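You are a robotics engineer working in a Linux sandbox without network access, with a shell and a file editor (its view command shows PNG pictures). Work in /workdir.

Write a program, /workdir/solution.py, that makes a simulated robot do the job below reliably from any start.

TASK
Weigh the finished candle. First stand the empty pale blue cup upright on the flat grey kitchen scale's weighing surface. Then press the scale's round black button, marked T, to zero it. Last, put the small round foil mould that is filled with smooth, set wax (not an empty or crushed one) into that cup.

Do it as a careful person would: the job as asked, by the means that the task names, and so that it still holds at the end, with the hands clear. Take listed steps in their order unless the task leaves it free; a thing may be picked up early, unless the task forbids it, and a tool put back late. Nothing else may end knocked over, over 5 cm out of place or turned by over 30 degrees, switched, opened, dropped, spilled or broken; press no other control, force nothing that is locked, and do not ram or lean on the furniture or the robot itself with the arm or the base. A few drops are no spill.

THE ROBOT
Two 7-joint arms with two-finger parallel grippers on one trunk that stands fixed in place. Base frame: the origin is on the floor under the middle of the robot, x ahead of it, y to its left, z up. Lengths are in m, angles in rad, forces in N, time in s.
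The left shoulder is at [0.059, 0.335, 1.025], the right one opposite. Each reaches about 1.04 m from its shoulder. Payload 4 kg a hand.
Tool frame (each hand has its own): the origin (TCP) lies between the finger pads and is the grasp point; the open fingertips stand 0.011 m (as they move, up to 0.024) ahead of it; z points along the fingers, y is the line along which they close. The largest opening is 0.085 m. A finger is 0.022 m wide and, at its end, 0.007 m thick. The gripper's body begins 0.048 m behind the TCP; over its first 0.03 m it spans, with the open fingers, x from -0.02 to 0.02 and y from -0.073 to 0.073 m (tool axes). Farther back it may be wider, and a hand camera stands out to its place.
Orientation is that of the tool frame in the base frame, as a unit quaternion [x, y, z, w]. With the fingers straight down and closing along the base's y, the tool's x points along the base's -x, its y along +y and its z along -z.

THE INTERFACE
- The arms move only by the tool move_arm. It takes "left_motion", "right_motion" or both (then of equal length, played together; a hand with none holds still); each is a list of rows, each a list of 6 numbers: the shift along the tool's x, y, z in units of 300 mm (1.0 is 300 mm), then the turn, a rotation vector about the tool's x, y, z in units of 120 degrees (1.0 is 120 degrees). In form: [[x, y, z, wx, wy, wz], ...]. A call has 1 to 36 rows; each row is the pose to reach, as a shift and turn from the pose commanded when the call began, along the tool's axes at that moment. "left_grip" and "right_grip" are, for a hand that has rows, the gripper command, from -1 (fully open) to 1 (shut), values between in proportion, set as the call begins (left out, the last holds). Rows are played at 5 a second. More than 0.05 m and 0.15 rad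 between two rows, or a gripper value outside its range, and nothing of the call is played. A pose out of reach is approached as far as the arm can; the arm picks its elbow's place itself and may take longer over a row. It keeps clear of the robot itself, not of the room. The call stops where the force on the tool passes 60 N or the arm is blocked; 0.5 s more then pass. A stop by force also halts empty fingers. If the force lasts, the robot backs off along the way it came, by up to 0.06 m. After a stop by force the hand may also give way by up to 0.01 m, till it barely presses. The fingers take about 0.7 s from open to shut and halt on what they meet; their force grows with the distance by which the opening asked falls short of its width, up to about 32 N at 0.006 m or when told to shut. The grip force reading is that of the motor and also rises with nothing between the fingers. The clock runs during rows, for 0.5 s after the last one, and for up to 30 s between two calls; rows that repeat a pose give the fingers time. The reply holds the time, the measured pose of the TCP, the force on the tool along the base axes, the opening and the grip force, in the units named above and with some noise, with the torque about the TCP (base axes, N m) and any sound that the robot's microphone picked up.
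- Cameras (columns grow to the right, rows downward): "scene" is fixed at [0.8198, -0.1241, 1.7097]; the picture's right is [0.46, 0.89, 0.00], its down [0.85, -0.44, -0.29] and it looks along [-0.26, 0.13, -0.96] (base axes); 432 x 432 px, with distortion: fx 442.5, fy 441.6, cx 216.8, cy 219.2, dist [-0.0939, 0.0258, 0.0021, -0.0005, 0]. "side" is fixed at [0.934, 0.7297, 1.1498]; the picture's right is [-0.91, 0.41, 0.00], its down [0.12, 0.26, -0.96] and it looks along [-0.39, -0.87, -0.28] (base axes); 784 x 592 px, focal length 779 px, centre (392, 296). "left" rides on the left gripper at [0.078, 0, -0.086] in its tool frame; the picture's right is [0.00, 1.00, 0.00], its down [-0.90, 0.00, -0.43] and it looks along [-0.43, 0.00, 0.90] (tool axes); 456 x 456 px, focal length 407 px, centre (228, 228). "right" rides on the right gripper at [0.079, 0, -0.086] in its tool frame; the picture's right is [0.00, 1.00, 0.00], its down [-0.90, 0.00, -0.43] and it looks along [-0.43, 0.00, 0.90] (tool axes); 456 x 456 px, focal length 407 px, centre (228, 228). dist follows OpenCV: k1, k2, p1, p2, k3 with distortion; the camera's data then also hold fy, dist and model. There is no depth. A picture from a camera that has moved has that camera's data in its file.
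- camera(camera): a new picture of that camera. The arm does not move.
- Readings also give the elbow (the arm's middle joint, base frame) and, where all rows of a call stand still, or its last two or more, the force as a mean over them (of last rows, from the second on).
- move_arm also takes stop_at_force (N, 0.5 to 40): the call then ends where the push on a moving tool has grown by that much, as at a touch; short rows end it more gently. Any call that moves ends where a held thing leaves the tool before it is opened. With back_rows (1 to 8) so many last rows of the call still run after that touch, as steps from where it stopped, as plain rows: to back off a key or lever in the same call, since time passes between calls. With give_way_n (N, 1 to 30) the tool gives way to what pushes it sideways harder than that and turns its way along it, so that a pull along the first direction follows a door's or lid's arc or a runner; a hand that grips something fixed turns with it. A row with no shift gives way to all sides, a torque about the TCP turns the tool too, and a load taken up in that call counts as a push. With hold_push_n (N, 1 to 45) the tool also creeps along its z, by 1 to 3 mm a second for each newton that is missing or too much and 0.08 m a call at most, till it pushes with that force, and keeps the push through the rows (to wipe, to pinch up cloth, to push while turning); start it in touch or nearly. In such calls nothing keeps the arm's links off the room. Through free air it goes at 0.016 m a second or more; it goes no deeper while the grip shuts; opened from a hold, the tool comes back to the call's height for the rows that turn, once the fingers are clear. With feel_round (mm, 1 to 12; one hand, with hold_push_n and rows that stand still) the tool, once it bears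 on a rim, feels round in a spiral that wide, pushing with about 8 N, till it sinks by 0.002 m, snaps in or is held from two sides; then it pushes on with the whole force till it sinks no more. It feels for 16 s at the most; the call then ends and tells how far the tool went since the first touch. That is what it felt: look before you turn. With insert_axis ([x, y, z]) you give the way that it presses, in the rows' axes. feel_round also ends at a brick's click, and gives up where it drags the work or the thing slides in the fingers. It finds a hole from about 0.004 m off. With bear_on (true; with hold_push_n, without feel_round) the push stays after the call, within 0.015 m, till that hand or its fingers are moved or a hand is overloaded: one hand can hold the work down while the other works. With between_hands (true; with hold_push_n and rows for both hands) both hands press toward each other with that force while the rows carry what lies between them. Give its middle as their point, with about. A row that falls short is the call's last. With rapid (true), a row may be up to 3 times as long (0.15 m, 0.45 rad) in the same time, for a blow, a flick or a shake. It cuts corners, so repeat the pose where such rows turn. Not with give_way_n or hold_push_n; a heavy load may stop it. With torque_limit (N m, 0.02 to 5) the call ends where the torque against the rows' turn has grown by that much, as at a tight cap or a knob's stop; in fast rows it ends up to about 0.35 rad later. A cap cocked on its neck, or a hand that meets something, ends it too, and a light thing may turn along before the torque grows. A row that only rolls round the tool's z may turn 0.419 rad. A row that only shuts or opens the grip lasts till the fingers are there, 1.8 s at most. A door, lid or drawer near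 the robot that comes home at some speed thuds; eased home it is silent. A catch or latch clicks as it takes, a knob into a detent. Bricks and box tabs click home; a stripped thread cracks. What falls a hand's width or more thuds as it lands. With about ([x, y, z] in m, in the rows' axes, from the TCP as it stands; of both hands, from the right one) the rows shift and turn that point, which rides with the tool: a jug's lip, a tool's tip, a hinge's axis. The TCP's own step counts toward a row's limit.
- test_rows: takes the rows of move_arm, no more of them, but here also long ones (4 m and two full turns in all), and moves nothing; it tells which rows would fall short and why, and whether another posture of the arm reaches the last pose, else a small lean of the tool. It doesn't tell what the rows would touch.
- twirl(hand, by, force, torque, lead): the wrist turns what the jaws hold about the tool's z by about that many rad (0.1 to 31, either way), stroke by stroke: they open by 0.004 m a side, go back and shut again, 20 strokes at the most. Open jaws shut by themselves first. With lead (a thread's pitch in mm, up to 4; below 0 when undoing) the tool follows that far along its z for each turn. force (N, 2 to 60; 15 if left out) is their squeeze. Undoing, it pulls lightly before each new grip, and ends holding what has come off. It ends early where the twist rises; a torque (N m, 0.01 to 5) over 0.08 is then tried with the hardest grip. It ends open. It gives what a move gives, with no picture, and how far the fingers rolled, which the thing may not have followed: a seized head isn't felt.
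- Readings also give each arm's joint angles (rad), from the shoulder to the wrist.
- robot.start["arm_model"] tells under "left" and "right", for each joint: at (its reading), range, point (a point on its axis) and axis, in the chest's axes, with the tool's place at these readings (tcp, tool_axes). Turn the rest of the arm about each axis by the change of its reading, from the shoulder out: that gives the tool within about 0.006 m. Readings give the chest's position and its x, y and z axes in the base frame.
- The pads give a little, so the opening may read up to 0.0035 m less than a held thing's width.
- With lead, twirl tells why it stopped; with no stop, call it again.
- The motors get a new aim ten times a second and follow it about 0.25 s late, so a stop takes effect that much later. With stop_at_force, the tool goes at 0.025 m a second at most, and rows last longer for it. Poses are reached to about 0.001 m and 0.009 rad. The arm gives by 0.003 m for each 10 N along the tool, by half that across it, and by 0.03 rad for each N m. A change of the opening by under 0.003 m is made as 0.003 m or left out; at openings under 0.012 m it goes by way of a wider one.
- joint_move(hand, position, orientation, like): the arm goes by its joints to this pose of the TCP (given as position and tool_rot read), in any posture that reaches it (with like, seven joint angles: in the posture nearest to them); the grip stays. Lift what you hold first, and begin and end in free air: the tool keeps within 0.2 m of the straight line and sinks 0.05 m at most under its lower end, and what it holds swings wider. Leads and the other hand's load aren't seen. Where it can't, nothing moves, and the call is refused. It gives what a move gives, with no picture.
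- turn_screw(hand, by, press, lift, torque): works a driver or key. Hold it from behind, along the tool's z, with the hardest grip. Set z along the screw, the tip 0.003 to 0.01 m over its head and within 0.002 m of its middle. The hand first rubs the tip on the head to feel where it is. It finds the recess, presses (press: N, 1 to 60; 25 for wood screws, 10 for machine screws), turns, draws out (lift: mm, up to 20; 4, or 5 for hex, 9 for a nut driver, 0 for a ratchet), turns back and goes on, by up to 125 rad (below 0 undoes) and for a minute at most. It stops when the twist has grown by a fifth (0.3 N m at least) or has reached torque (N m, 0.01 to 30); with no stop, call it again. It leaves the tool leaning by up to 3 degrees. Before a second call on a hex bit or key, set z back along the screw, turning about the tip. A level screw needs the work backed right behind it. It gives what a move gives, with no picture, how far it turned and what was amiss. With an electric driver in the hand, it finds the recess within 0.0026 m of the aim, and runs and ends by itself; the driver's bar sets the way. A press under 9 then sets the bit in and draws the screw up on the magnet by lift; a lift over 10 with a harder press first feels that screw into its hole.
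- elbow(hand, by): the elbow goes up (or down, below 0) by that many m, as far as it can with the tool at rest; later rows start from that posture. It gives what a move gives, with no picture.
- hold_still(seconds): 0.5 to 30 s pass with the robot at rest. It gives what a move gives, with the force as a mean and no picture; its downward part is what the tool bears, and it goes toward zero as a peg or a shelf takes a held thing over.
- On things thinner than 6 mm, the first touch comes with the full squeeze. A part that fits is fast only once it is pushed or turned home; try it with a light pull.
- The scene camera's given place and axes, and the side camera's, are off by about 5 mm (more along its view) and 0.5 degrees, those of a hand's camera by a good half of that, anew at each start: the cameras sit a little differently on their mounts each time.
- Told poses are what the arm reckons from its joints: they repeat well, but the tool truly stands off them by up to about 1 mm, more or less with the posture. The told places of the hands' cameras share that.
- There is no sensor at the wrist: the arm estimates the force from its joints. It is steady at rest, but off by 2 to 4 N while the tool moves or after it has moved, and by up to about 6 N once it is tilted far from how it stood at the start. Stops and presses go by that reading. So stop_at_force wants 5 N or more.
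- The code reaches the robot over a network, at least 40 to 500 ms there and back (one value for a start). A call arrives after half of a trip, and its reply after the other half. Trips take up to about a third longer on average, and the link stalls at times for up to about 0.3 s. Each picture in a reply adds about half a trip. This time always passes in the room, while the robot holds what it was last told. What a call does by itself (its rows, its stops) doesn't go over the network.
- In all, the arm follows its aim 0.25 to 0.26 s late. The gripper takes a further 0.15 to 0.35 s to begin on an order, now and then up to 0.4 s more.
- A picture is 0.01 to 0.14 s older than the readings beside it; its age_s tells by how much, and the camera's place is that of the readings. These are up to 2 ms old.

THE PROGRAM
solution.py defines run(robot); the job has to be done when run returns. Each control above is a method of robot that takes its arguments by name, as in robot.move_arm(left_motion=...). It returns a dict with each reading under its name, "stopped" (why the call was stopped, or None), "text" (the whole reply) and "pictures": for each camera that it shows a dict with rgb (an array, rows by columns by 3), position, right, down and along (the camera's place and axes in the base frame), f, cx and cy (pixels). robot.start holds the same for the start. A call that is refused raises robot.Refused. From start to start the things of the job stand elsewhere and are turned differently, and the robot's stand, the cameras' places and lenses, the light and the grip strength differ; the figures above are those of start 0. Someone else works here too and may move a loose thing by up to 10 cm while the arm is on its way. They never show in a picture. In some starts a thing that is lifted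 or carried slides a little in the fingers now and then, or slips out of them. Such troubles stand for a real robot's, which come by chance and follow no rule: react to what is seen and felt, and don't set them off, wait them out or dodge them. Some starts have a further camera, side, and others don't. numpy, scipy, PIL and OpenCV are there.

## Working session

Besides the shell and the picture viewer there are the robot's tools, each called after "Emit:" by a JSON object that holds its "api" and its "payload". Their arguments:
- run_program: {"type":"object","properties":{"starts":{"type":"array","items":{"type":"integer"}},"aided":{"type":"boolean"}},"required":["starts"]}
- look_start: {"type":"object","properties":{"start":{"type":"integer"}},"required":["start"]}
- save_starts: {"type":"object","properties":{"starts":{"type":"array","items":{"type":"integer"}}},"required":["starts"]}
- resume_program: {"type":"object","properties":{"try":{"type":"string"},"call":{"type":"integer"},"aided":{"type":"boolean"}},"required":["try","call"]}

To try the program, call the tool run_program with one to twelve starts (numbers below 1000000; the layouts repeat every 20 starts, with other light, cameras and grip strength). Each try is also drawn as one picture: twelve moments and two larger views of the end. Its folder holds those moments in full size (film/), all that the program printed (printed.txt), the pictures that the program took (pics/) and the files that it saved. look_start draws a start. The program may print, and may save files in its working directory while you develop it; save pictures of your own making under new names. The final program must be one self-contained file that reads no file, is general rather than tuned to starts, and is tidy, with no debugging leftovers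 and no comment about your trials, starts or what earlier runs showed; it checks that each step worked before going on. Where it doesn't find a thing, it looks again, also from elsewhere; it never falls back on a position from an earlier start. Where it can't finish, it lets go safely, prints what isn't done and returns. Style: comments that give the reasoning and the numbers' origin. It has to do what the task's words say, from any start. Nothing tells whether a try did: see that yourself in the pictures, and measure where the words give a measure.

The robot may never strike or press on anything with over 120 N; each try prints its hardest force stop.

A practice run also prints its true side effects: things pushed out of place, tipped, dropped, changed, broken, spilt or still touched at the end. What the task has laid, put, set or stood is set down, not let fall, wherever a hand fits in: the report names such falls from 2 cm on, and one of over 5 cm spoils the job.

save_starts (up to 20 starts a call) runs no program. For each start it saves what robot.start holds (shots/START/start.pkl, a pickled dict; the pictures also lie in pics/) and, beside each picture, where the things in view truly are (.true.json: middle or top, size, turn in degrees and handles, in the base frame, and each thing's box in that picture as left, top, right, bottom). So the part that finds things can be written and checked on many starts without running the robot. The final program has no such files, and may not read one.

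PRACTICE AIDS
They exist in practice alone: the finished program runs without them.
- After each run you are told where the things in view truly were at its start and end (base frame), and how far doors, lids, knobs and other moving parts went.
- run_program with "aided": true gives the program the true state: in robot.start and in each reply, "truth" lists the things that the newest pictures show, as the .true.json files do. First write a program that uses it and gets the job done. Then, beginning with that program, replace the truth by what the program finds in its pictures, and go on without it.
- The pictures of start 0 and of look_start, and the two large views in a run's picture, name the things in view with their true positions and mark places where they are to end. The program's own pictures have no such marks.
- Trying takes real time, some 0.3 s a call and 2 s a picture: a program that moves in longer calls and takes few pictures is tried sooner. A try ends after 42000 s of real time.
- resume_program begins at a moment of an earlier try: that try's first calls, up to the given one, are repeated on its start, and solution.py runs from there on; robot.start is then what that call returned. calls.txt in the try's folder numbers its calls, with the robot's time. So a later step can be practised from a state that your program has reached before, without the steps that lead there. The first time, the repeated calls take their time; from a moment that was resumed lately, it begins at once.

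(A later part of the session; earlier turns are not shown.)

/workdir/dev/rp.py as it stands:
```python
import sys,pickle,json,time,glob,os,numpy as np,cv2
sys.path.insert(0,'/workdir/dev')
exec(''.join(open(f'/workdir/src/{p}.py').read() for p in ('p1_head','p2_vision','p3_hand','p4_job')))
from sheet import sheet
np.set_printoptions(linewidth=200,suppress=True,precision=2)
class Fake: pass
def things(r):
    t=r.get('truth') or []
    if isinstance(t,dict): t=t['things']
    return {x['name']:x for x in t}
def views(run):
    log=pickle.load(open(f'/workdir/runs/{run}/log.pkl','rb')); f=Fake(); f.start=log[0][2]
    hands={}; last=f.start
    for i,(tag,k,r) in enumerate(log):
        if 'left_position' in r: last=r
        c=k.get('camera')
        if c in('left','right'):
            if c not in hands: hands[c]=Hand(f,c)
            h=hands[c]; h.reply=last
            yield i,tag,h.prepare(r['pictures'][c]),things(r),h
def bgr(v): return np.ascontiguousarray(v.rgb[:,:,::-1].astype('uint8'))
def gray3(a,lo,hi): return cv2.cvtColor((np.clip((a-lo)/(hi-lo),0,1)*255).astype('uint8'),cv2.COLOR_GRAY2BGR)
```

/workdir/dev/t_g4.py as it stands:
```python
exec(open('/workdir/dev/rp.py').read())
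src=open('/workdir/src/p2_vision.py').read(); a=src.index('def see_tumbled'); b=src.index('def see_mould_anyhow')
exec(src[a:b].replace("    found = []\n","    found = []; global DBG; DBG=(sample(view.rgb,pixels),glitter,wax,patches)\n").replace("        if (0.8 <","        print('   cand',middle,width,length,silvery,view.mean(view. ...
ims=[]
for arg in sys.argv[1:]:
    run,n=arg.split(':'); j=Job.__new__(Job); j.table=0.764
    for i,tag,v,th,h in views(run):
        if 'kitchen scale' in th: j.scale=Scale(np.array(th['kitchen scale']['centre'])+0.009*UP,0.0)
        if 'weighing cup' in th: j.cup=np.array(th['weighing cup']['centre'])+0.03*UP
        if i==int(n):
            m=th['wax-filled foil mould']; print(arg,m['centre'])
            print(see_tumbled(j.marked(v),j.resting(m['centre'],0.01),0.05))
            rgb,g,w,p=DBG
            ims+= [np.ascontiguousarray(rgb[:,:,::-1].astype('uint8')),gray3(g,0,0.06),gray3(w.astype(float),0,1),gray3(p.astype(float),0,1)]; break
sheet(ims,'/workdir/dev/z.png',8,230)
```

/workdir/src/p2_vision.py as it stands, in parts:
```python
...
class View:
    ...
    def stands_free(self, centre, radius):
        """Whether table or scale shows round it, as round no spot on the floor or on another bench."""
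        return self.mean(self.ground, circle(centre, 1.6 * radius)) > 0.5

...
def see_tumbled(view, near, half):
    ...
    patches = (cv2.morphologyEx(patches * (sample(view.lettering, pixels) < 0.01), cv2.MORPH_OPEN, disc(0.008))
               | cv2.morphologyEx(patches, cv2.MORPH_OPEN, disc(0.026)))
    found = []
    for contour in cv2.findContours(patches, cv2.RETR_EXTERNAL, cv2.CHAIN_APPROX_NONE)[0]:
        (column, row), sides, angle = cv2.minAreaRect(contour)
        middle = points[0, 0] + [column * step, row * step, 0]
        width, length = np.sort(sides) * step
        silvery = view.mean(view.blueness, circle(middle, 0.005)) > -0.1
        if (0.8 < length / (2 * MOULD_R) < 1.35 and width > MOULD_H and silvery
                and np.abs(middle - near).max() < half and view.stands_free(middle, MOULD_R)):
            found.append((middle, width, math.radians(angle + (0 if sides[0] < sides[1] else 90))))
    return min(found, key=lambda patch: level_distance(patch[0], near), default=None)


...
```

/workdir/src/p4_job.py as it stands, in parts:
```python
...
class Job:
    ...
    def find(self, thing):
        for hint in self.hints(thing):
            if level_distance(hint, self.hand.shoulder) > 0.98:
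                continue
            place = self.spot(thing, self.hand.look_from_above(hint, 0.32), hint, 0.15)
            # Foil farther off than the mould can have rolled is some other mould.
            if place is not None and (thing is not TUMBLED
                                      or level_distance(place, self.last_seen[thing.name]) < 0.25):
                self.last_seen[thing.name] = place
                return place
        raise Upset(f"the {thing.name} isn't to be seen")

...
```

Emit:
{"api": "run_program", "payload": {"starts": [8,1,3,10,13,16], "aided": true}}

```text
start 8: the program ran to its end; ended at 239 s after 156 calls; force stops 0; side effects: none; picture: runs/020_start8/film.png
truly, at the start (base frame, m): weighing cup middle [0.803, 0.312, 0.794], turned 130.0 degrees; kitchen scale pan top [0.768, 0.0, 0.782], turned -90.0 degrees; kitchen scale tare button middle [0.664, -0.055, 0.783], slid to -0.0 (shut 0.0, open 0.002); wax-filled foil mould middle [0.589, 0.165, 0.771], turned 69.0 degrees; sponge middle [0.65, -0.23, 0.78]
truly, at the end (base frame, m): weighing cup middle [0.765, 0.001, 0.812], turned 107.0 degrees; kitchen scale pan top [0.768, 0.0, 0.782], turned -90.0 degrees; kitchen scale tare button middle [0.664, -0.055, 0.783], slid to -0.0 (shut 0.0, open 0.002); wax-filled foil mould middle [0.766, -0.003, 0.793], turned 107.0 degrees
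truly, parts that move: kitchen scale tare button slides from 0 (shut) to 2 (open) mm: -0 at the start, -0 to 2 on the way, -0 at the end; upper organiser drawer slides from 0 (shut) to 85 (open) mm: 0 at the start, 0 to 0 on the way, 0 at the end; lower organiser drawer slides from 0 (shut) to 85 (open) mm: 0 at the start, 0 to 0 on the way, 0 at the end
DROP 1 (array([-126.,   93.]), 0.771, 0)
Looking again: dropped on purpose.
DROP 2 (array([-129.,   38.]), 0.771, 0)
Looking again: dropped on purpose.
DROP 3 (array([-109.,  105.]), 0.771, 0)
Looking again: dropped on purpose.
DROP 4 (array([-133.,   30.]), 0.771, 0)
Looking again: dropped on purpose.
DROP 5 (array([ 42., 109.]), 0.771, 0)
Looking again: dropped on purpose.
Done.

start 1: the program ran to its end; ended at 804 s after 463 calls; force stops 0; side effects: none; picture: runs/020_start1/film.png
truly, at the start (base frame, m): weighing cup middle [0.681, 0.292, 0.794], turned 6.0 degrees; kitchen scale pan top [0.718, -0.05, 0.782], turned -90.0 degrees; kitchen scale tare button middle [0.614, -0.105, 0.783], slid to -0.0 (shut 0.0, open 0.002); wax-filled foil mould middle [0.568, 0.192, 0.771], turned 153.0 degrees; sponge middle [0.6, -0.28, 0.78]; kitchen scale middle [0.7, -0.05, 0.773], turned -90.0 degrees; foil mould middle [0.614, 0.395, 0.767], turned 58.0 degrees
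truly, at the end (base frame, m): weighing cup middle [0.72, -0.05, 0.812], turned -21.0 degrees; kitchen scale pan top [0.718, -0.05, 0.782], turned -90.0 degrees; kitchen scale tare button middle [0.614, -0.105, 0.783], slid to -0.0 (shut 0.0, open 0.002); wax-filled foil mould middle [0.728, 0.347, 0.783], turned 19.0 degrees; steel spoon middle [0.529, 0.627, 0.769], turned -89.0 degrees; foil mould middle [0.614, 0.395, 0.767], turned 58.0 degrees; cooling tray middle [0.62, -0.52, 0.772], turned -94.0 degrees; sponge middle [0.6, -0.28, 0.78]
truly, parts that move: kitchen scale tare button slides from 0 (shut) to 2 (open) mm: -0 at the start, -0 to 2 on the way, -0 at the end; upper organiser drawer slides from 0 (shut) to 85 (open) mm: 0 at the start, 0 to 0 on the way, 0 at the end; lower organiser drawer slides from 0 (shut) to 85 (open) mm: 0 at the start, 0 to 0 on the way, 0 at the end
DROP 1 (array([ 30., 160.]), 0.783, 86)
Looking again: dropped on purpose.
Looking again: the wax-filled mould had to be laid flat.
DROP 2 (array([ 14., 389.]), 0.783, 86)
Looking again: dropped on purpose.
Looking again: the wax-filled mould isn't to be seen.
Looking again: the wax-filled mould isn't to be seen.
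Looking again: the wax-filled mould isn't to be seen.
Looking again: the wax-filled mould isn't to be seen.
Looking again: the wax-filled mould isn't to be seen.
Looking again: the wax-filled mould isn't to be seen.
Looking again: the wax-filled mould isn't to be seen.
Looking again: the wax-filled mould isn't to be seen.
Looking again: the wax-filled mould isn't to be seen.
Looking again: the wax-filled mould isn't to be seen.
Looking again: the wax-filled mould isn't to be seen.
Looking again: the wax-filled mould isn't to be seen.
Looking again: the wax-filled mould isn't to be seen.
Looking again: the wax-filled mould isn't to be seen.
Looking again: the wax-filled mould isn't to be seen.
Looking again: the wax-filled mould isn't to be seen.
Looking again: the wax-filled mould isn't to be seen.
Looking again: the wax-filled mould isn't to be seen.
Looking again: the wax-filled mould isn't to be seen.
Not done: putting the mould into the cup.

start 3: the program ran to its end; ended at 821 s after 458 calls; force stops 0; side effects: filled mould on the floor; picture: runs/020_start3/film.png
truly, at the start (base frame, m): weighing cup middle [0.657, 0.268, 0.794], turned -157.0 degrees; kitchen scale pan top [0.718, -0.05, 0.782], turned -90.0 degrees; kitchen scale tare button middle [0.614, -0.105, 0.783], slid to -0.0 (shut 0.0, open 0.002); wax-filled foil mould middle [0.664, 0.111, 0.771], turned -145.0 degrees; foil mould middle [0.614, 0.395, 0.767], turned 58.0 degrees; foil mould middle [0.691, 0.405, 0.767], turned -81.0 degrees; foil mould middle [0.689, 0.447, 0.767], turned -119.0 degrees; foil mould middle [0.727, 0.464, 0.767], turned 138.0 degrees; foil mould middle [0.672, 0.555, 0.767], turned -69.0 degrees; sponge middle [0.6, -0.28,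 0.78]; foil mould middle [0.649, 0.601, 0.767], turned 129.0 degrees; foil mould middle [0.716, 0.541, 0.767], turned 56.0 degrees; steel spoon middle [0.529, 0.627, 0.769], turned -89.0 degrees; foil mould middle [0.748, 0.5, 0.767], turned 19.0 degrees; foil mould middle [0.704, 0.581, 0.767], turned -87.0 degrees; tabbed wick middle [0.8, 0.43, 0.765], turned 155.0 degrees
truly, at the end (base frame, m): weighing cup middle [0.718, -0.05, 0.812], turned 180.0 degrees; kitchen scale pan top [0.718, -0.05, 0.782], turned -90.0 degrees; kitchen scale tare button middle [0.614, -0.105, 0.783], slid to -0.0 (shut 0.0, open 0.002); wax-filled foil mould middle [0.896, 0.201, 0.019], turned -107.0 degrees; steel spoon middle [0.529, 0.627, 0.769], turned -89.0 degrees; foil mould middle [0.614, 0.395, 0.767], turned 58.0 degrees; cooling tray middle [0.62, -0.52, 0.772], turned -94.0 degrees; sponge middle [0.6, -0.28, 0.78]
truly, parts that move: kitchen scale tare button slides from 0 (shut) to 2 (open) mm: -0 at the start, -0 to 2 on the way, -0 at the end; upper organiser drawer slides from 0 (shut) to 85 (open) mm: 0 at the start, 0 to 0 on the way, 0 at the end; lower organiser drawer slides from 0 (shut) to 85 (open) mm: 0 at the start, 0 to 0 on the way, 0 at the end
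DROP 1 (array([ 38., 107.]), 0.783, 86)
Looking again: dropped on purpose.
Looking again: the wax-filled mould had to be laid flat.
 78 t124.6 _p/carry/go l n10 p[0.6972, 0.101, 0.8711] F[-1.1, 0.9, -1.3] w0.0365 0.1  stopped in row 6 (left hand): the held thing left the tool; the commanded pose is no
Looking again: the move was stopped: stopped in row 6 (left hand): the held thing left the tool; the commanded pose is now the measured one.
DROP 3 (array([-24., 103.]), 0.78, 150)
Looking again: dropped on purpose.
115 t177.7 _p/grip l n3 p[0.5763, -0.0097, 0.8818] F[-0.2, 1.6, -0.9] w0.0553 0.1 ask 0.0550  thud
DROP 4 (array([212., 336.]), 0.019, 86)
Looking again: dropped on purpose.
Looking again: the wax-filled mould isn't to be seen.
Looking again: the wax-filled mould isn't to be seen.
Looking again: the wax-filled mould isn't to be seen.
Looking again: the wax-filled mould isn't to be seen.
Looking again: the wax-filled mould isn't to be seen.
Looking again: the wax-filled mould isn't to be seen.
Looking again: the wax-filled mould isn't to be seen.
Looking again: the wax-filled mould isn't to be seen.
Looking again: the wax-filled mould isn't to be seen.
Looking again: the wax-filled mould isn't to be seen.
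Looking again: the wax-filled mould isn't to be seen.
Looking again: the wax-filled mould isn't to be seen.
Looking again: the wax-filled mould isn't to be seen.
Looking again: the wax-filled mould isn't to be seen.
Looking again: the wax-filled mould isn't to be seen.
Looking again: the wax-filled mould isn't to be seen.
Looking again: the wax-filled mould isn't to be seen.
Not done: putting the mould into the cup.

start 10: the program ran to its end; ended at 321 s after 165 calls; force stops 0; side effects: none; picture: runs/020_start10/film.png
truly, at the start (base frame, m): weighing cup middle [0.749, 0.111, 0.794], turned 178.0 degrees; kitchen scale pan top [0.718, -0.1, 0.782], turned -90.0 degrees; kitchen scale tare button middle [0.614, -0.155, 0.783], slid to -0.0 (shut 0.0, open 0.002); wax-filled foil mould middle [0.53, 0.093, 0.771], turned 168.0 degrees; sponge middle [0.6, -0.33, 0.78]; foil mould middle [0.614, 0.345, 0.767], turned 58.0 degrees; kitchen scale middle [0.7, -0.1, 0.773], turned -90.0 degrees; foil mould middle [0.691, 0.355, 0.767], turned -81.0 degrees; foil mould middle [0.689, 0.397, 0.767], turned -119.0 degrees; plastic wax scraper middle [0.685, -0.411, 0.771], turned 80.0 degrees; foil mould middle [0.727, 0.414, 0.767], turned 138.0 degrees; flower snow globe middle [0.918, 0.228, 0.914], turned -90.0 degrees; wax pellet tub middle [0.81, -0.39, 0.802], turned -90.0 degrees; tabbed wick middle [0.8, 0.38, 0.765], turned 155.0 degrees; tabbed wick middle [0.814, 0.378, 0.767], turned -8.0 degrees
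truly, at the end (base frame, m): weighing cup middle [0.718, -0.101, 0.812], turned 165.0 degrees; kitchen scale pan top [0.718, -0.1, 0.782], turned -90.0 degrees; kitchen scale tare button middle [0.614, -0.155, 0.783], slid to -0.0 (shut 0.0, open 0.002); wax-filled foil mould middle [0.72, -0.102, 0.793], turned -72.0 degrees; steel spoon middle [0.529, 0.577, 0.769], turned -89.0 degrees; sponge middle [0.6, -0.33, 0.78]; hot plate knob middle [0.511, 0.705, 0.792], turned to 0.0 degrees (shut 0.0, open 240.0); foil mould middle [0.614, 0.345, 0.767], turned 58.0 degrees; cooling tray middle [0.62, -0.57, 0.772], turned -94.0 degrees
truly, parts that move: kitchen scale tare button slides from 0 (shut) to 2 (open) mm: -0 at the start, -0 to 2 on the way, -0 at the end; hot plate knob turns from 0 (shut) to 240 (open) degrees: 0 at the start, 0 to 0 on the way, 0 at the end; upper organiser drawer slides from 0 (shut) to 85 (open) mm: 0 at the start, 0 to 0 on the way, 0 at the end; lower organiser drawer slides from 0 (shut) to 85 (open) mm: 0 at the start, 0 to 0 on the way, 0 at the end
Looking again: the cup has been moved.
DROP 1 None
Looking again: dropped on purpose.
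DROP 2 (array([-83.,  40.]), 0.789, 180)
Looking again: dropped on purpose.
DROP 3 (array([-71., 110.]), 0.771, 180)
Looking again: dropped on purpose.
DROP 4 (array([-132.,   97.]), 0.771, 180)
Looking again: dropped on purpose.
DROP 5 (array([-163.,   48.]), 0.771, 0)
Looking again: dropped on purpose.
Done.

start 13: the program ran to its end; ended at 921 s after 473 calls; force stops 0; side effects: none; picture: runs/020_start13/film.png
truly, at the start (base frame, m): weighing cup middle [0.691, 0.214, 0.794], turned -126.0 degrees; kitchen scale pan top [0.718, -0.05, 0.782], turned -90.0 degrees; kitchen scale tare button middle [0.614, -0.105, 0.783], slid to -0.0 (shut 0.0, open 0.002); wax-filled foil mould middle [0.542, 0.196, 0.771], turned 74.0 degrees; foil mould middle [0.614, 0.395, 0.767], turned 58.0 degrees; foil mould middle [0.691, 0.405, 0.767], turned -81.0 degrees; foil mould middle [0.689, 0.447, 0.767], turned -119.0 degrees; sponge middle [0.6, -0.28, 0.78]; foil mould middle [0.727, 0.464, 0.767], turned 138.0 degrees; foil mould middle [0.672, 0.555, 0.767], turned -69.0 degrees; foil mould middle [0.716, 0.541, 0.767], turned 56.0 degrees; foil mould middle [0.649, 0.601, 0.767], turned 129.0 degrees; foil mould middle [0.748, 0.501, 0.767], turned 19.0 degrees; steel spoon middle [0.528, 0.628, 0.769], turned -89.0 degrees; foil mould middle [0.704, 0.581, 0.767], turned -87.0 degrees; tabbed wick middle [0.8, 0.43, 0.765], turned 155.0 degrees
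truly, at the end (base frame, m): weighing cup middle [0.719, -0.051, 0.812], turned -144.0 degrees; kitchen scale pan top [0.718, -0.05, 0.782], turned -90.0 degrees; kitchen scale tare button middle [0.614, -0.105, 0.783], slid to -0.0 (shut 0.0, open 0.002); wax-filled foil mould middle [0.51, 0.043, 0.783], turned -55.0 degrees; steel spoon middle [0.528, 0.628, 0.769], turned -89.0 degrees; foil mould middle [0.614, 0.395, 0.767], turned 58.0 degrees; cooling tray middle [0.62, -0.52, 0.772], turned -94.0 degrees; sponge middle [0.6, -0.28, 0.78]
truly, parts that move: kitchen scale tare button slides from 0 (shut) to 2 (open) mm: -0 at the start, -0 to 2 on the way, -0 at the end; upper organiser drawer slides from 0 (shut) to 85 (open) mm: 0 at the start, 0 to 0 on the way, 0 at the end; lower organiser drawer slides from 0 (shut) to 85 (open) mm: 0 at the start, 0 to 0 on the way, 0 at the end
DROP 1 (array([-191.,   94.]), 0.783, 88)
Looking again: dropped on purpose.
Looking again: the wax-filled mould isn't to be seen.
Looking again: the wax-filled mould isn't to be seen.
Looking again: the wax-filled mould isn't to be seen.
Looking again: the wax-filled mould isn't to be seen.
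Looking again: the wax-filled mould isn't to be seen.
Looking again: the wax-filled mould isn't to be seen.
Looking again: the wax-filled mould isn't to be seen.
Looking again: the wax-filled mould isn't to be seen.
Looking again: the wax-filled mould isn't to be seen.
Looking again: the wax-filled mould isn't to be seen.
Looking again: the wax-filled mould isn't to be seen.
Looking again: the wax-filled mould isn't to be seen.
Looking again: the wax-filled mould isn't to be seen.
Looking again: the wax-filled mould isn't to be seen.
Looking again: the wax-filled mould isn't to be seen.
Looking again: the wax-filled mould isn't to be seen.
Looking again: the wax-filled mould isn't to be seen.
Looking again: the wax-filled mould isn't to be seen.
Looking again: the wax-filled mould isn't to be seen.
Looking again: the wax-filled mould isn't to be seen.
Looking again: the wax-filled mould isn't to be seen.
Not done: putting the mould into the cup.

start 16: the program ran to its end; ended at 301 s after 171 calls; force stops 0; side effects: none; picture: runs/020_start16/film.png
truly, at the start (base frame, m): weighing cup middle [0.598, 0.232, 0.794], turned -51.0 degrees; kitchen scale pan top [0.768, -0.05, 0.782], turned -90.0 degrees; kitchen scale tare button middle [0.664, -0.105, 0.783], slid to -0.0 (shut 0.0, open 0.002); wax-filled foil mould middle [0.761, 0.286, 0.771], turned -129.0 degrees; foil mould middle [0.664, 0.395, 0.767], turned 58.0 degrees; sponge middle [0.65, -0.28, 0.78]; kitchen scale middle [0.75, -0.05, 0.773], turned -90.0 degrees; foil mould middle [0.741, 0.405, 0.767], turned -81.0 degrees; foil mould middle [0.739, 0.447, 0.767], turned -119.0 degrees
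truly, at the end (base frame, m): weighing cup middle [0.77, -0.052, 0.812], turned -69.0 degrees; kitchen scale pan top [0.768, -0.05, 0.782], turned -90.0 degrees; kitchen scale tare button middle [0.664, -0.105, 0.783], slid to -0.0 (shut 0.0, open 0.002); wax-filled foil mould middle [0.773, -0.054, 0.793], turned -124.0 degrees
truly, parts that move: kitchen scale tare button slides from 0 (shut) to 2 (open) mm: -0 at the start, -0 to 2 on the way, -0 at the end; upper organiser drawer slides from 0 (shut) to 85 (open) mm: 0 at the start, 0 to 0 on the way, 0 at the end; lower organiser drawer slides from 0 (shut) to 85 (open) mm: 0 at the start, 0 to 0 on the way, 0 at the end
DROP 1 (array([-127.,   73.]), 0.78, 32)
Looking again: dropped on purpose.
DROP 2 None
Looking again: dropped on purpose.
DROP 3 (array([ 27., 142.]), 0.771, 0)
Looking again: dropped on purpose.
DROP 4 (array([-76., 113.]), 0.783, 86)
Looking again: dropped on purpose.
Looking again: the wax-filled mould had to be laid flat.
DROP 5 None
Looking again: dropped on purpose.
Done.
```

```bash
cd /workdir && grep -n "DROP 1" -A 22 runs/020_start13/trace.txt | cut -c1-200; grep -n "DROP 2" -A 40 runs/020_start1/trace.txt | cut -c1-200 | grep -v see_mould
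```

```text
81:DROP 1 (array([-191.,   94.]), 0.783, 88)
82-Looking again: dropped on purpose.
83- 52 t94.7 let_go l n4 p[0.5737, -0.0264, 0.8939] F[0.1, -0.9, -0.4] w0.0547 0.0   
84- 53 t97.2 inspect/views_of_scale/look_from_above/go l n9 p[0.655, -0.033, 1.0398] F[0.2, -0.5, 0.2] w0.0848 0.0 ask 0.0850  
85- 54 inspect/views_of_scale/look_from_above/look camera {'camera': 'left'} ('weighing', [0.719, -0.051, 0.812], 0) ('wax-fill', [0.51, 0.043, 0.783], 88)
86-       see_button [ 0.6156 -0.1048  0.784 ]
87-       see_scale (array([ 0.7015, -0.0502,  0.781 ]), np.float64(0.001))
88-       see_cup [ 0.7204 -0.0505  0.8438]
89-       roughness 0.0107
90-       reads_zero True
91- 55 t99.4 _p/pick/find/look_from_above/go l n7 p[0.5527, -0.0156, 0.9857] F[-0.3, -1.0, -0.8] w0.0848 0.1 ask 0.0850  
92- 56 _p/pick/find/look_from_above/look camera {'camera': 'left'} ('weighing', [0.719, -0.051, 0.812], 0) ('wax-fill', [0.51, 0.043, 0.783], 88)
93-       see_mould None
94-       see_tumbled None
95- 57 t104.7 _p/pick/find/hints/park/go l n22 p[0.355, 0.455, 1.1051] F[0.1, 0.1, 0.0] w0.0848 0.1   
96- 58 _p/pick/find/hints/scene camera {'camera': 'scene'} ('weighing', [0.719, -0.051, 0.812], 0) ('wax-fill', [0.51, 0.043, 0.783], 88)
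97- 59 t110.3 _p/pick/find/look_from_above/go l n24 p[0.5567, -0.0784, 0.9822] F[-0.3, -0.6, -0.5] w0.0848 0.1 ask 0.0850  
98- 60 _p/pick/find/look_from_above/look camera {'camera': 'left'} ('weighing', [0.719, -0.051, 0.812], 0) ('wax-fill', [0.51, 0.043, 0.783], 88)
99-       see_mould None
100-       see_tumbled None
101- 61 t113.2 _p/pick/find/look_from_above/go l n10 p[0.5509, 0.1136, 0.9833] F[-0.2, -0.4, 0.2] w0.0848 0.0 ask 0.0850  
102- 62 _p/pick/find/look_from_above/look camera {'camera': 'left'} ('weighing', [0.719, -0.051, 0.812], 0) ('wax-fill', [0.51, 0.043, 0.783], 88)
103-       see_mould None
137:DROP 2 (array([ 14., 389.]), 0.783, 86)
138-Looking again: dropped on purpose.
139- 82 t130.8 let_go l n5 p[0.5872, 0.0707, 0.8928] F[-0.8, -1.8, 0.9] w0.0548 0.1   
140- 83 t134.2 inspect/views_of_scale/look_from_above/go l n10 p[0.6535, -0.0329, 1.0387] F[-0.6, -0.8, 1.8] w0.0848 0.1 ask 0.0850  
141- 84 inspect/views_of_scale/look_from_above/look camera {'camera': 'left'} ('weighing', [0.72, -0.05, 0.812], 0) ('wax-fill', [0.728, 0.347, 0.783], 86)
142-       see_button [ 0.615  -0.1047  0.7825]
143-       see_scale (array([ 0.7008, -0.05  ,  0.7795]), np.float64(0.002))
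144-       see_cup [ 0.7206 -0.0494  0.8422]
145-       roughness 0.0128
146-       reads_zero True
147- 85 t136.5 _p/pick/find/look_from_above/go l n8 p[0.574, 0.0703, 0.9823] F[-1.1, -0.7, 2.3] w0.0848 0.1 ask 0.0850  
148- 86 _p/pick/find/look_from_above/look camera {'camera': 'left'} ('weighing', [0.72, -0.05, 0.812], 0) ('wax-fill', [0.728, 0.347, 0.783], 86)
150-       see_tumbled None
151- 87 t141.0 _p/pick/find/hints/park/go l n19 p[0.3538, 0.446, 1.1057] F[0.0, -2.1, 1.1] w0.0848 0.0   
152- 88 _p/pick/find/hints/scene camera {'camera': 'scene'} ('weighing', [0.72, -0.05, 0.812], 0) ('wax-fill', [0.728, 0.347, 0.783], 86)
153- 89 t145.4 _p/pick/find/look_from_above/go l n18 p[0.5507, 0.1138, 0.9817] F[-1.3, -0.7, 1.2] w0.0848 0.1 ask 0.0850  
154- 90 _p/pick/find/look_from_above/look camera {'camera': 'left'} ('weighing', [0.72, -0.05, 0.812], 0) ('wax-fill', [0.728, 0.347, 0.783], 86)
156-       see_tumbled None
157- 91 t148.1 _p/pick/find/look_from_above/go l n10 p[0.5536, -0.0796, 0.9824] F[1.8, 0.0, 1.0] w0.0848 0.1 ask 0.0850  
158- 92 _p/pick/find/look_from_above/look camera {'camera': 'left'} ('weighing', [0.72, -0.05, 0.812], 0) ('wax-fill', [0.728, 0.347, 0.783], 86)
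160-       see_tumbled None
161- 93 t151.2 _p/pick/find/look_from_above/go l n12 p[0.7299, 0.11, 0.981] F[-0.7, -2.5, -0.3] w0.0848 0.0 ask 0.0850  
162- 94 _p/pick/find/look_from_above/look camera {'camera': 'left'} ('weighing', [0.72, -0.05, 0.812], 0) ('wax-fill', [0.728, 0.347, 0.783], 86)
164-       see_tumbled None
165- 95 t153.8 _p/pick/find/look_from_above/go l n10 p[0.7321, -0.0833, 0.9816] F[-1.3, -1.1, 1.6] w0.0848 0.0 ask 0.0850  
166- 96 _p/pick/find/look_from_above/look camera {'camera': 'left'} ('weighing', [0.72, -0.05, 0.812], 0) ('wax-fill', [0.728, 0.347, 0.783], 86)
168-       see_tumbled None
169- 97 t158.3 _p/pick/find/look_from_above/go l n19 p[0.5493, 0.3025, 0.9818] F[0.9, 0.1, -1.4] w0.0848 0.1 ask 0.0850  
170- 98 _p/pick/find/look_from_above/look camera {'camera': 'left'} ('weighing', [0.72, -0.05, 0.812], 0) ('wax-fill', [0.728, 0.347, 0.783], 86)
172-       see_tumbled None
173- 99 t160.8 _p/pick/find/look_from_above/go l n9 p[0.7269, 0.3014, 0.9814] F[-0.6, -0.8, 0.1] w0.0848 0.1 ask 0.0850  
174-100 _p/pick/find/look_from_above/look camera {'camera': 'left'} ('weighing', [0.72, -0.05, 0.812], 0) ('wax-fill', [0.728, 0.347, 0.783], 86)
176-       see_tumbled (array([0.72747433, 0.35374756, 0.77302635]), np.float64(0.028859469604492188), 2.087026967894787)
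177-101 t166.4 _p/pick/find/look_from_above/go l n25 p[0.5627, -0.2748, 0.9828] F[-0.1, -0.1, 2.1] w0.0848 0.0 ask 0.0850  
```

```bash
cd /workdir && sed -i 's/DBG=(sample(view.rgb,pixels),glitter,wax,patches)/DBG=(sample(view.rgb,pixels),glitter,usable,patches)/' dev/t_g4.py && python dev/t_g4.py 020_start13:56 020_start13:62 020_start13:54 020_start1:100 019_start2:95 019_start2:89
```

```text
020_start13:56 [0.51, 0.043, 0.783]
   cand [0.5  0.12 0.77] 0.0077 0.0182 False 0.4175754189491272
   cand [0.51 0.05 0.77] 0.0224198429107666 0.03099383888244629 True 0.4428982138633728
   cand [0.44 0.03 0.77] 0.008633017349243164 0.011067970943450928 True 0.0
   cand [ 0.47 -0.02  0.77] 0.0098 0.011899999999999999 True 0.0
None
020_start13:62 [0.51, 0.043, 0.783]
   cand [0.47 0.07 0.77] 0.0091 0.011899999999999999 True 0.0
   cand [0.51 0.04 0.77] 0.028597081756591796 0.030546883392333985 True 0.4435085654258728
None
020_start13:54 [0.51, 0.043, 0.783]
   cand [0.51 0.04 0.77] 0.03766414375305176 0.03844072494506836 True 0.6037735939025879
(array([0.51, 0.04, 0.77]), np.float64(0.03766414375305176), 0.9827937939229935)
020_start1:100 [0.728, 0.347, 0.783]
   cand [0.8  0.42 0.77] 0.0168 0.0245 True 0.0
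   cand [0.69 0.39 0.77] 0.02564795684814453 0.04195915794372559 True 0.0
   cand [0.69 0.36 0.77] 0.0126 0.0336 False 0.3883463442325592
   cand [0.79 0.36 0.77] 0.012294449615478516 0.041983668518066404 False 0.4272867739200592
   cand [0.73 0.35 0.77] 0.029073357009887696 0.04252671165466308 True 0.5112847089767456
(array([0.73, 0.35, 0.77]), np.float64(0.029073357009887696), 2.0988707443421553)
019_start2:95 [0.858, 0.124, 0.783]
   cand [0.9  0.19 0.77] 0.007 0.0077 False 0.3499999940395355
   cand [0.89 0.19 0.77] 0.006929645919799805 0.006929645919799805 False 0.3529411852359772
   cand [0.91 0.16 0.77] 0.03201227340698242 0.04280238151550293 True 0.0826958566904068
   cand [0.93 0.14 0.77] 0.007 0.0161 False 0.0
   cand [0.92 0.13 0.77] 0.010889444160461425 0.011384419441223145 False 0.0
   cand [0.94 0.12 0.77] 0.0063 0.0161 True 0.0
   cand [0.87 0.12 0.77] 0.0259 0.0651 True 0.4848058223724365
   cand [0.91 0.09 0.77] 0.0126 0.0224 True 0.2612847089767456
   cand [0.93 0.09 0.77] 0.0154 0.0168 True 0.3812499940395355
None
019_start2:89 [0.858, 0.124, 0.783]
   cand [0.9  0.2  0.77] 0.010394468879699708 0.010394468879699708 False 0.2361111044883728
   cand [0.89 0.18 0.77] 0.007 0.0077 False 0.3764241635799408
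   cand [0.92 0.16 0.77] 0.016334164237976075 0.01831406536102295 True 0.0225694440305233
   cand [0.89 0.16 0.77] 0.0147 0.017499999999999998 False 0.3472222089767456
   cand [0.94 0.16 0.77] 0.0035 0.007 False 0.0
   cand [0.93 0.14 0.77] 0.030688435363769532 0.03167838592529297 False 0.0
   cand [0.86 0.12 0.77] 0.023799999999999998 0.041299999999999996 True 0.7083333134651184
   cand [0.94 0.11 0.77] 0.0035 0.0077 True 0.0972222238779068
   cand [0.89 0.12 0.77] 0.017584605407714844 0.03083440399169922 True 0.2365451455116272
   cand [0.94 0.09 0.77] 0.0063 0.0077 True 0.2361111044883728
   cand [0.9  0.09 0.77] 0.0112 0.0147 True 0.3771701455116272
(array([0.86, 0.12, 0.77]), np.float64(0.023799999999999998), 1.5707963267948966)
```

View /workdir/dev/z.png

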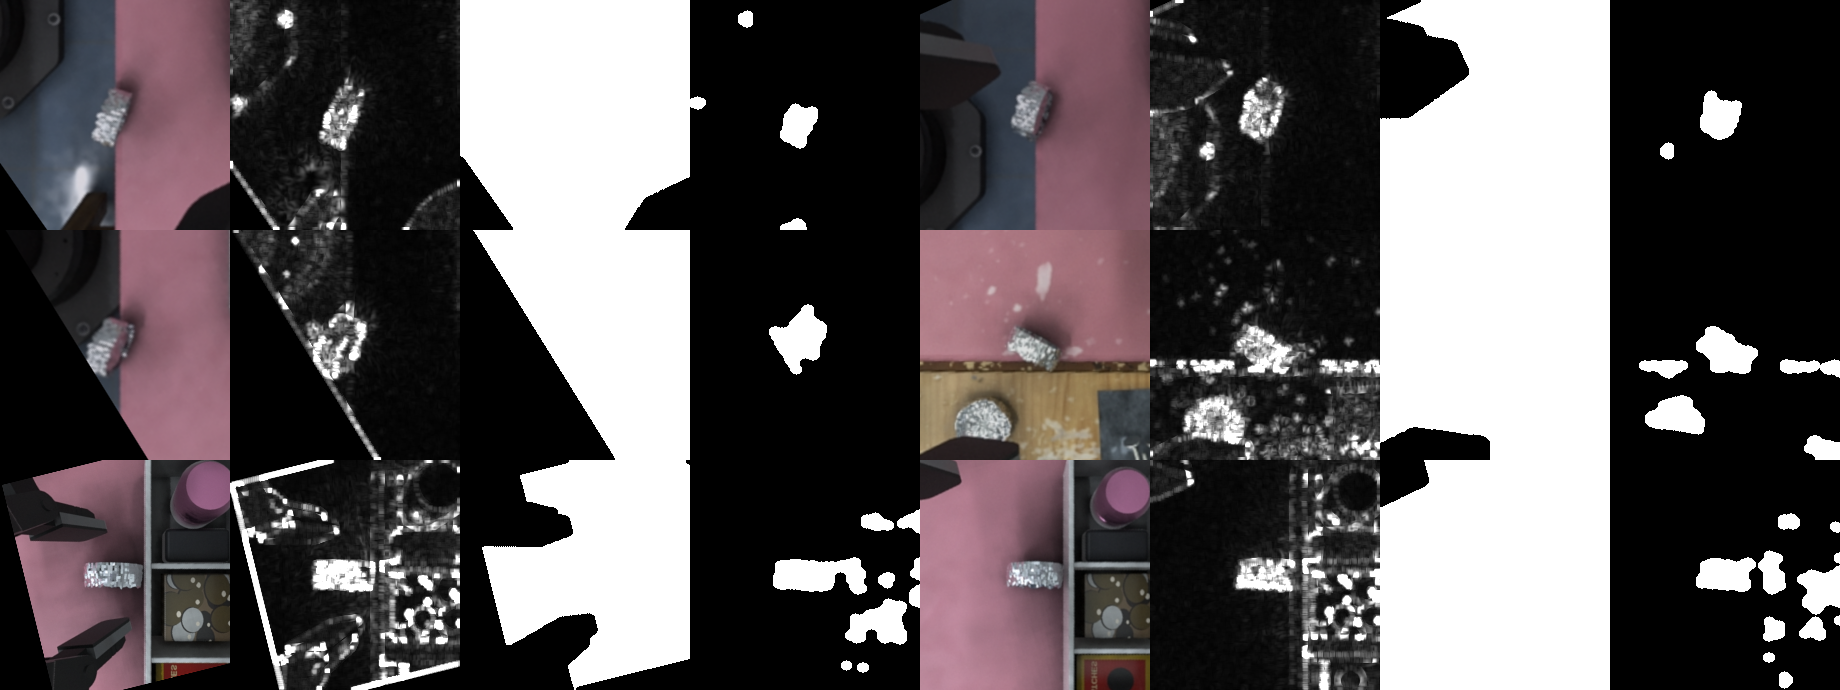

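```bash
cd /workdir && sed -i 's/return self.mean(self.ground, circle(centre, 1.6 \* radius)) > 0.5/return self.mean(self.ground, circle(centre, 1.6 * radius)) > 0.4/; s/if (0.8 < length \/ (2 \* MOULD_R) < 1.35/if (0.75 < length \/ (2 * MOULD_R) < 1.35/' src/p2_vision.py && sed -i 's/self.last_seen\[thing.name\]) < 0.25)/self.last_seen[thing.name]) < 0.4)/' src/p4_job.py && R=$(ls -d runs/009*/log.pkl runs/01[0-9]*/log.pkl runs/020*/log.pkl | xargs -n1 dirname); python dev/t_g3.py $R; dev/mk.sh dev
```

```text
('E', 0) 12 / 12 err [2.1  3.75 5.1 ] w [39. 40. 99.] [] worst ('019_start7', 84)
('E', 32) 1 / 1 err [3.1 3.1 3.1] w [42. 42. 42.] [] worst ('020_start16', 60)
('E', 86) 15 / 15 err [1.3  2.16 2.7 ] w [21. 22. 25.] [] worst ('018_start2', 97)
('E', 150) 1 / 1 err [2.5 2.5 2.5] w [42. 42. 42.] [] worst ('020_start3', 104)
('E', 180) 24 / 24 err [1.75 3.22 3.6 ] w [38. 40. 42.] [] worst ('018_start8', 245)
('F', 0) 65 / 65 err [1.6  2.76 6.7 ] w [38. 41. 99.] [] worst ('019_start7', 82)
('F', 31) 3 / 3 err [2.8  4.16 4.5 ] w [41. 41. 43.] [] worst ('018_start5', 65)
('F', 32) 1 / 1 err [3.6 3.6 3.6] w [41. 41. 41.] [] worst ('020_start16', 58)
('F', 86) 31 / 34 err [ 2.3  4.3 12.6] w [19. 23. 31.] [('020_start1', 98), ('020_start3', 131), ('020_start3', 137)] worst ('010_start0', 82)
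('F', 88) 4 / 7 err [3.5  7.11 8.1 ] w [22. 23. 29.] [('020_start13', 60), ('020_start13', 240), ('020_start13', 320)] worst ('020_start13', 56)
('F', 150) 1 / 1 err [2.6 2.6 2.6] w [41. 41. 41.] [] worst ('020_start3', 102)
('F', 180) 31 / 31 err [1.7 4.7 6.6] w [37. 40. 41.] [] worst ('018_start8', 87)
('P', 0) 169 / 169 err [1.4 2.5 5.9] w [38. 40. 99.] [] worst ('019_start7', 90)
('P', 31) 5 / 5 err [1.4  1.82 1.9 ] w [41. 41. 42.] [] worst ('018_start5', 148)
('P', 32) 3 / 3 err [1.9  2.22 2.3 ] w [41. 42. 43.] [] worst ('020_start16', 62)
('P', 86) 2 / 3 err [0.6  0.68 0.7 ] w [21. 22. 23.] [('019_start2', 95)] worst ('019_start2', 93)
('P', 150) 3 / 3 err [2.   2.08 2.1 ] w [41. 42. 42.] [] worst ('020_start3', 106)
('P', 180) 47 / 47 err [1.1  1.64 2.5 ] w [39. 41. 43.] [] worst ('020_start10', 86)
1105 solution.py
```

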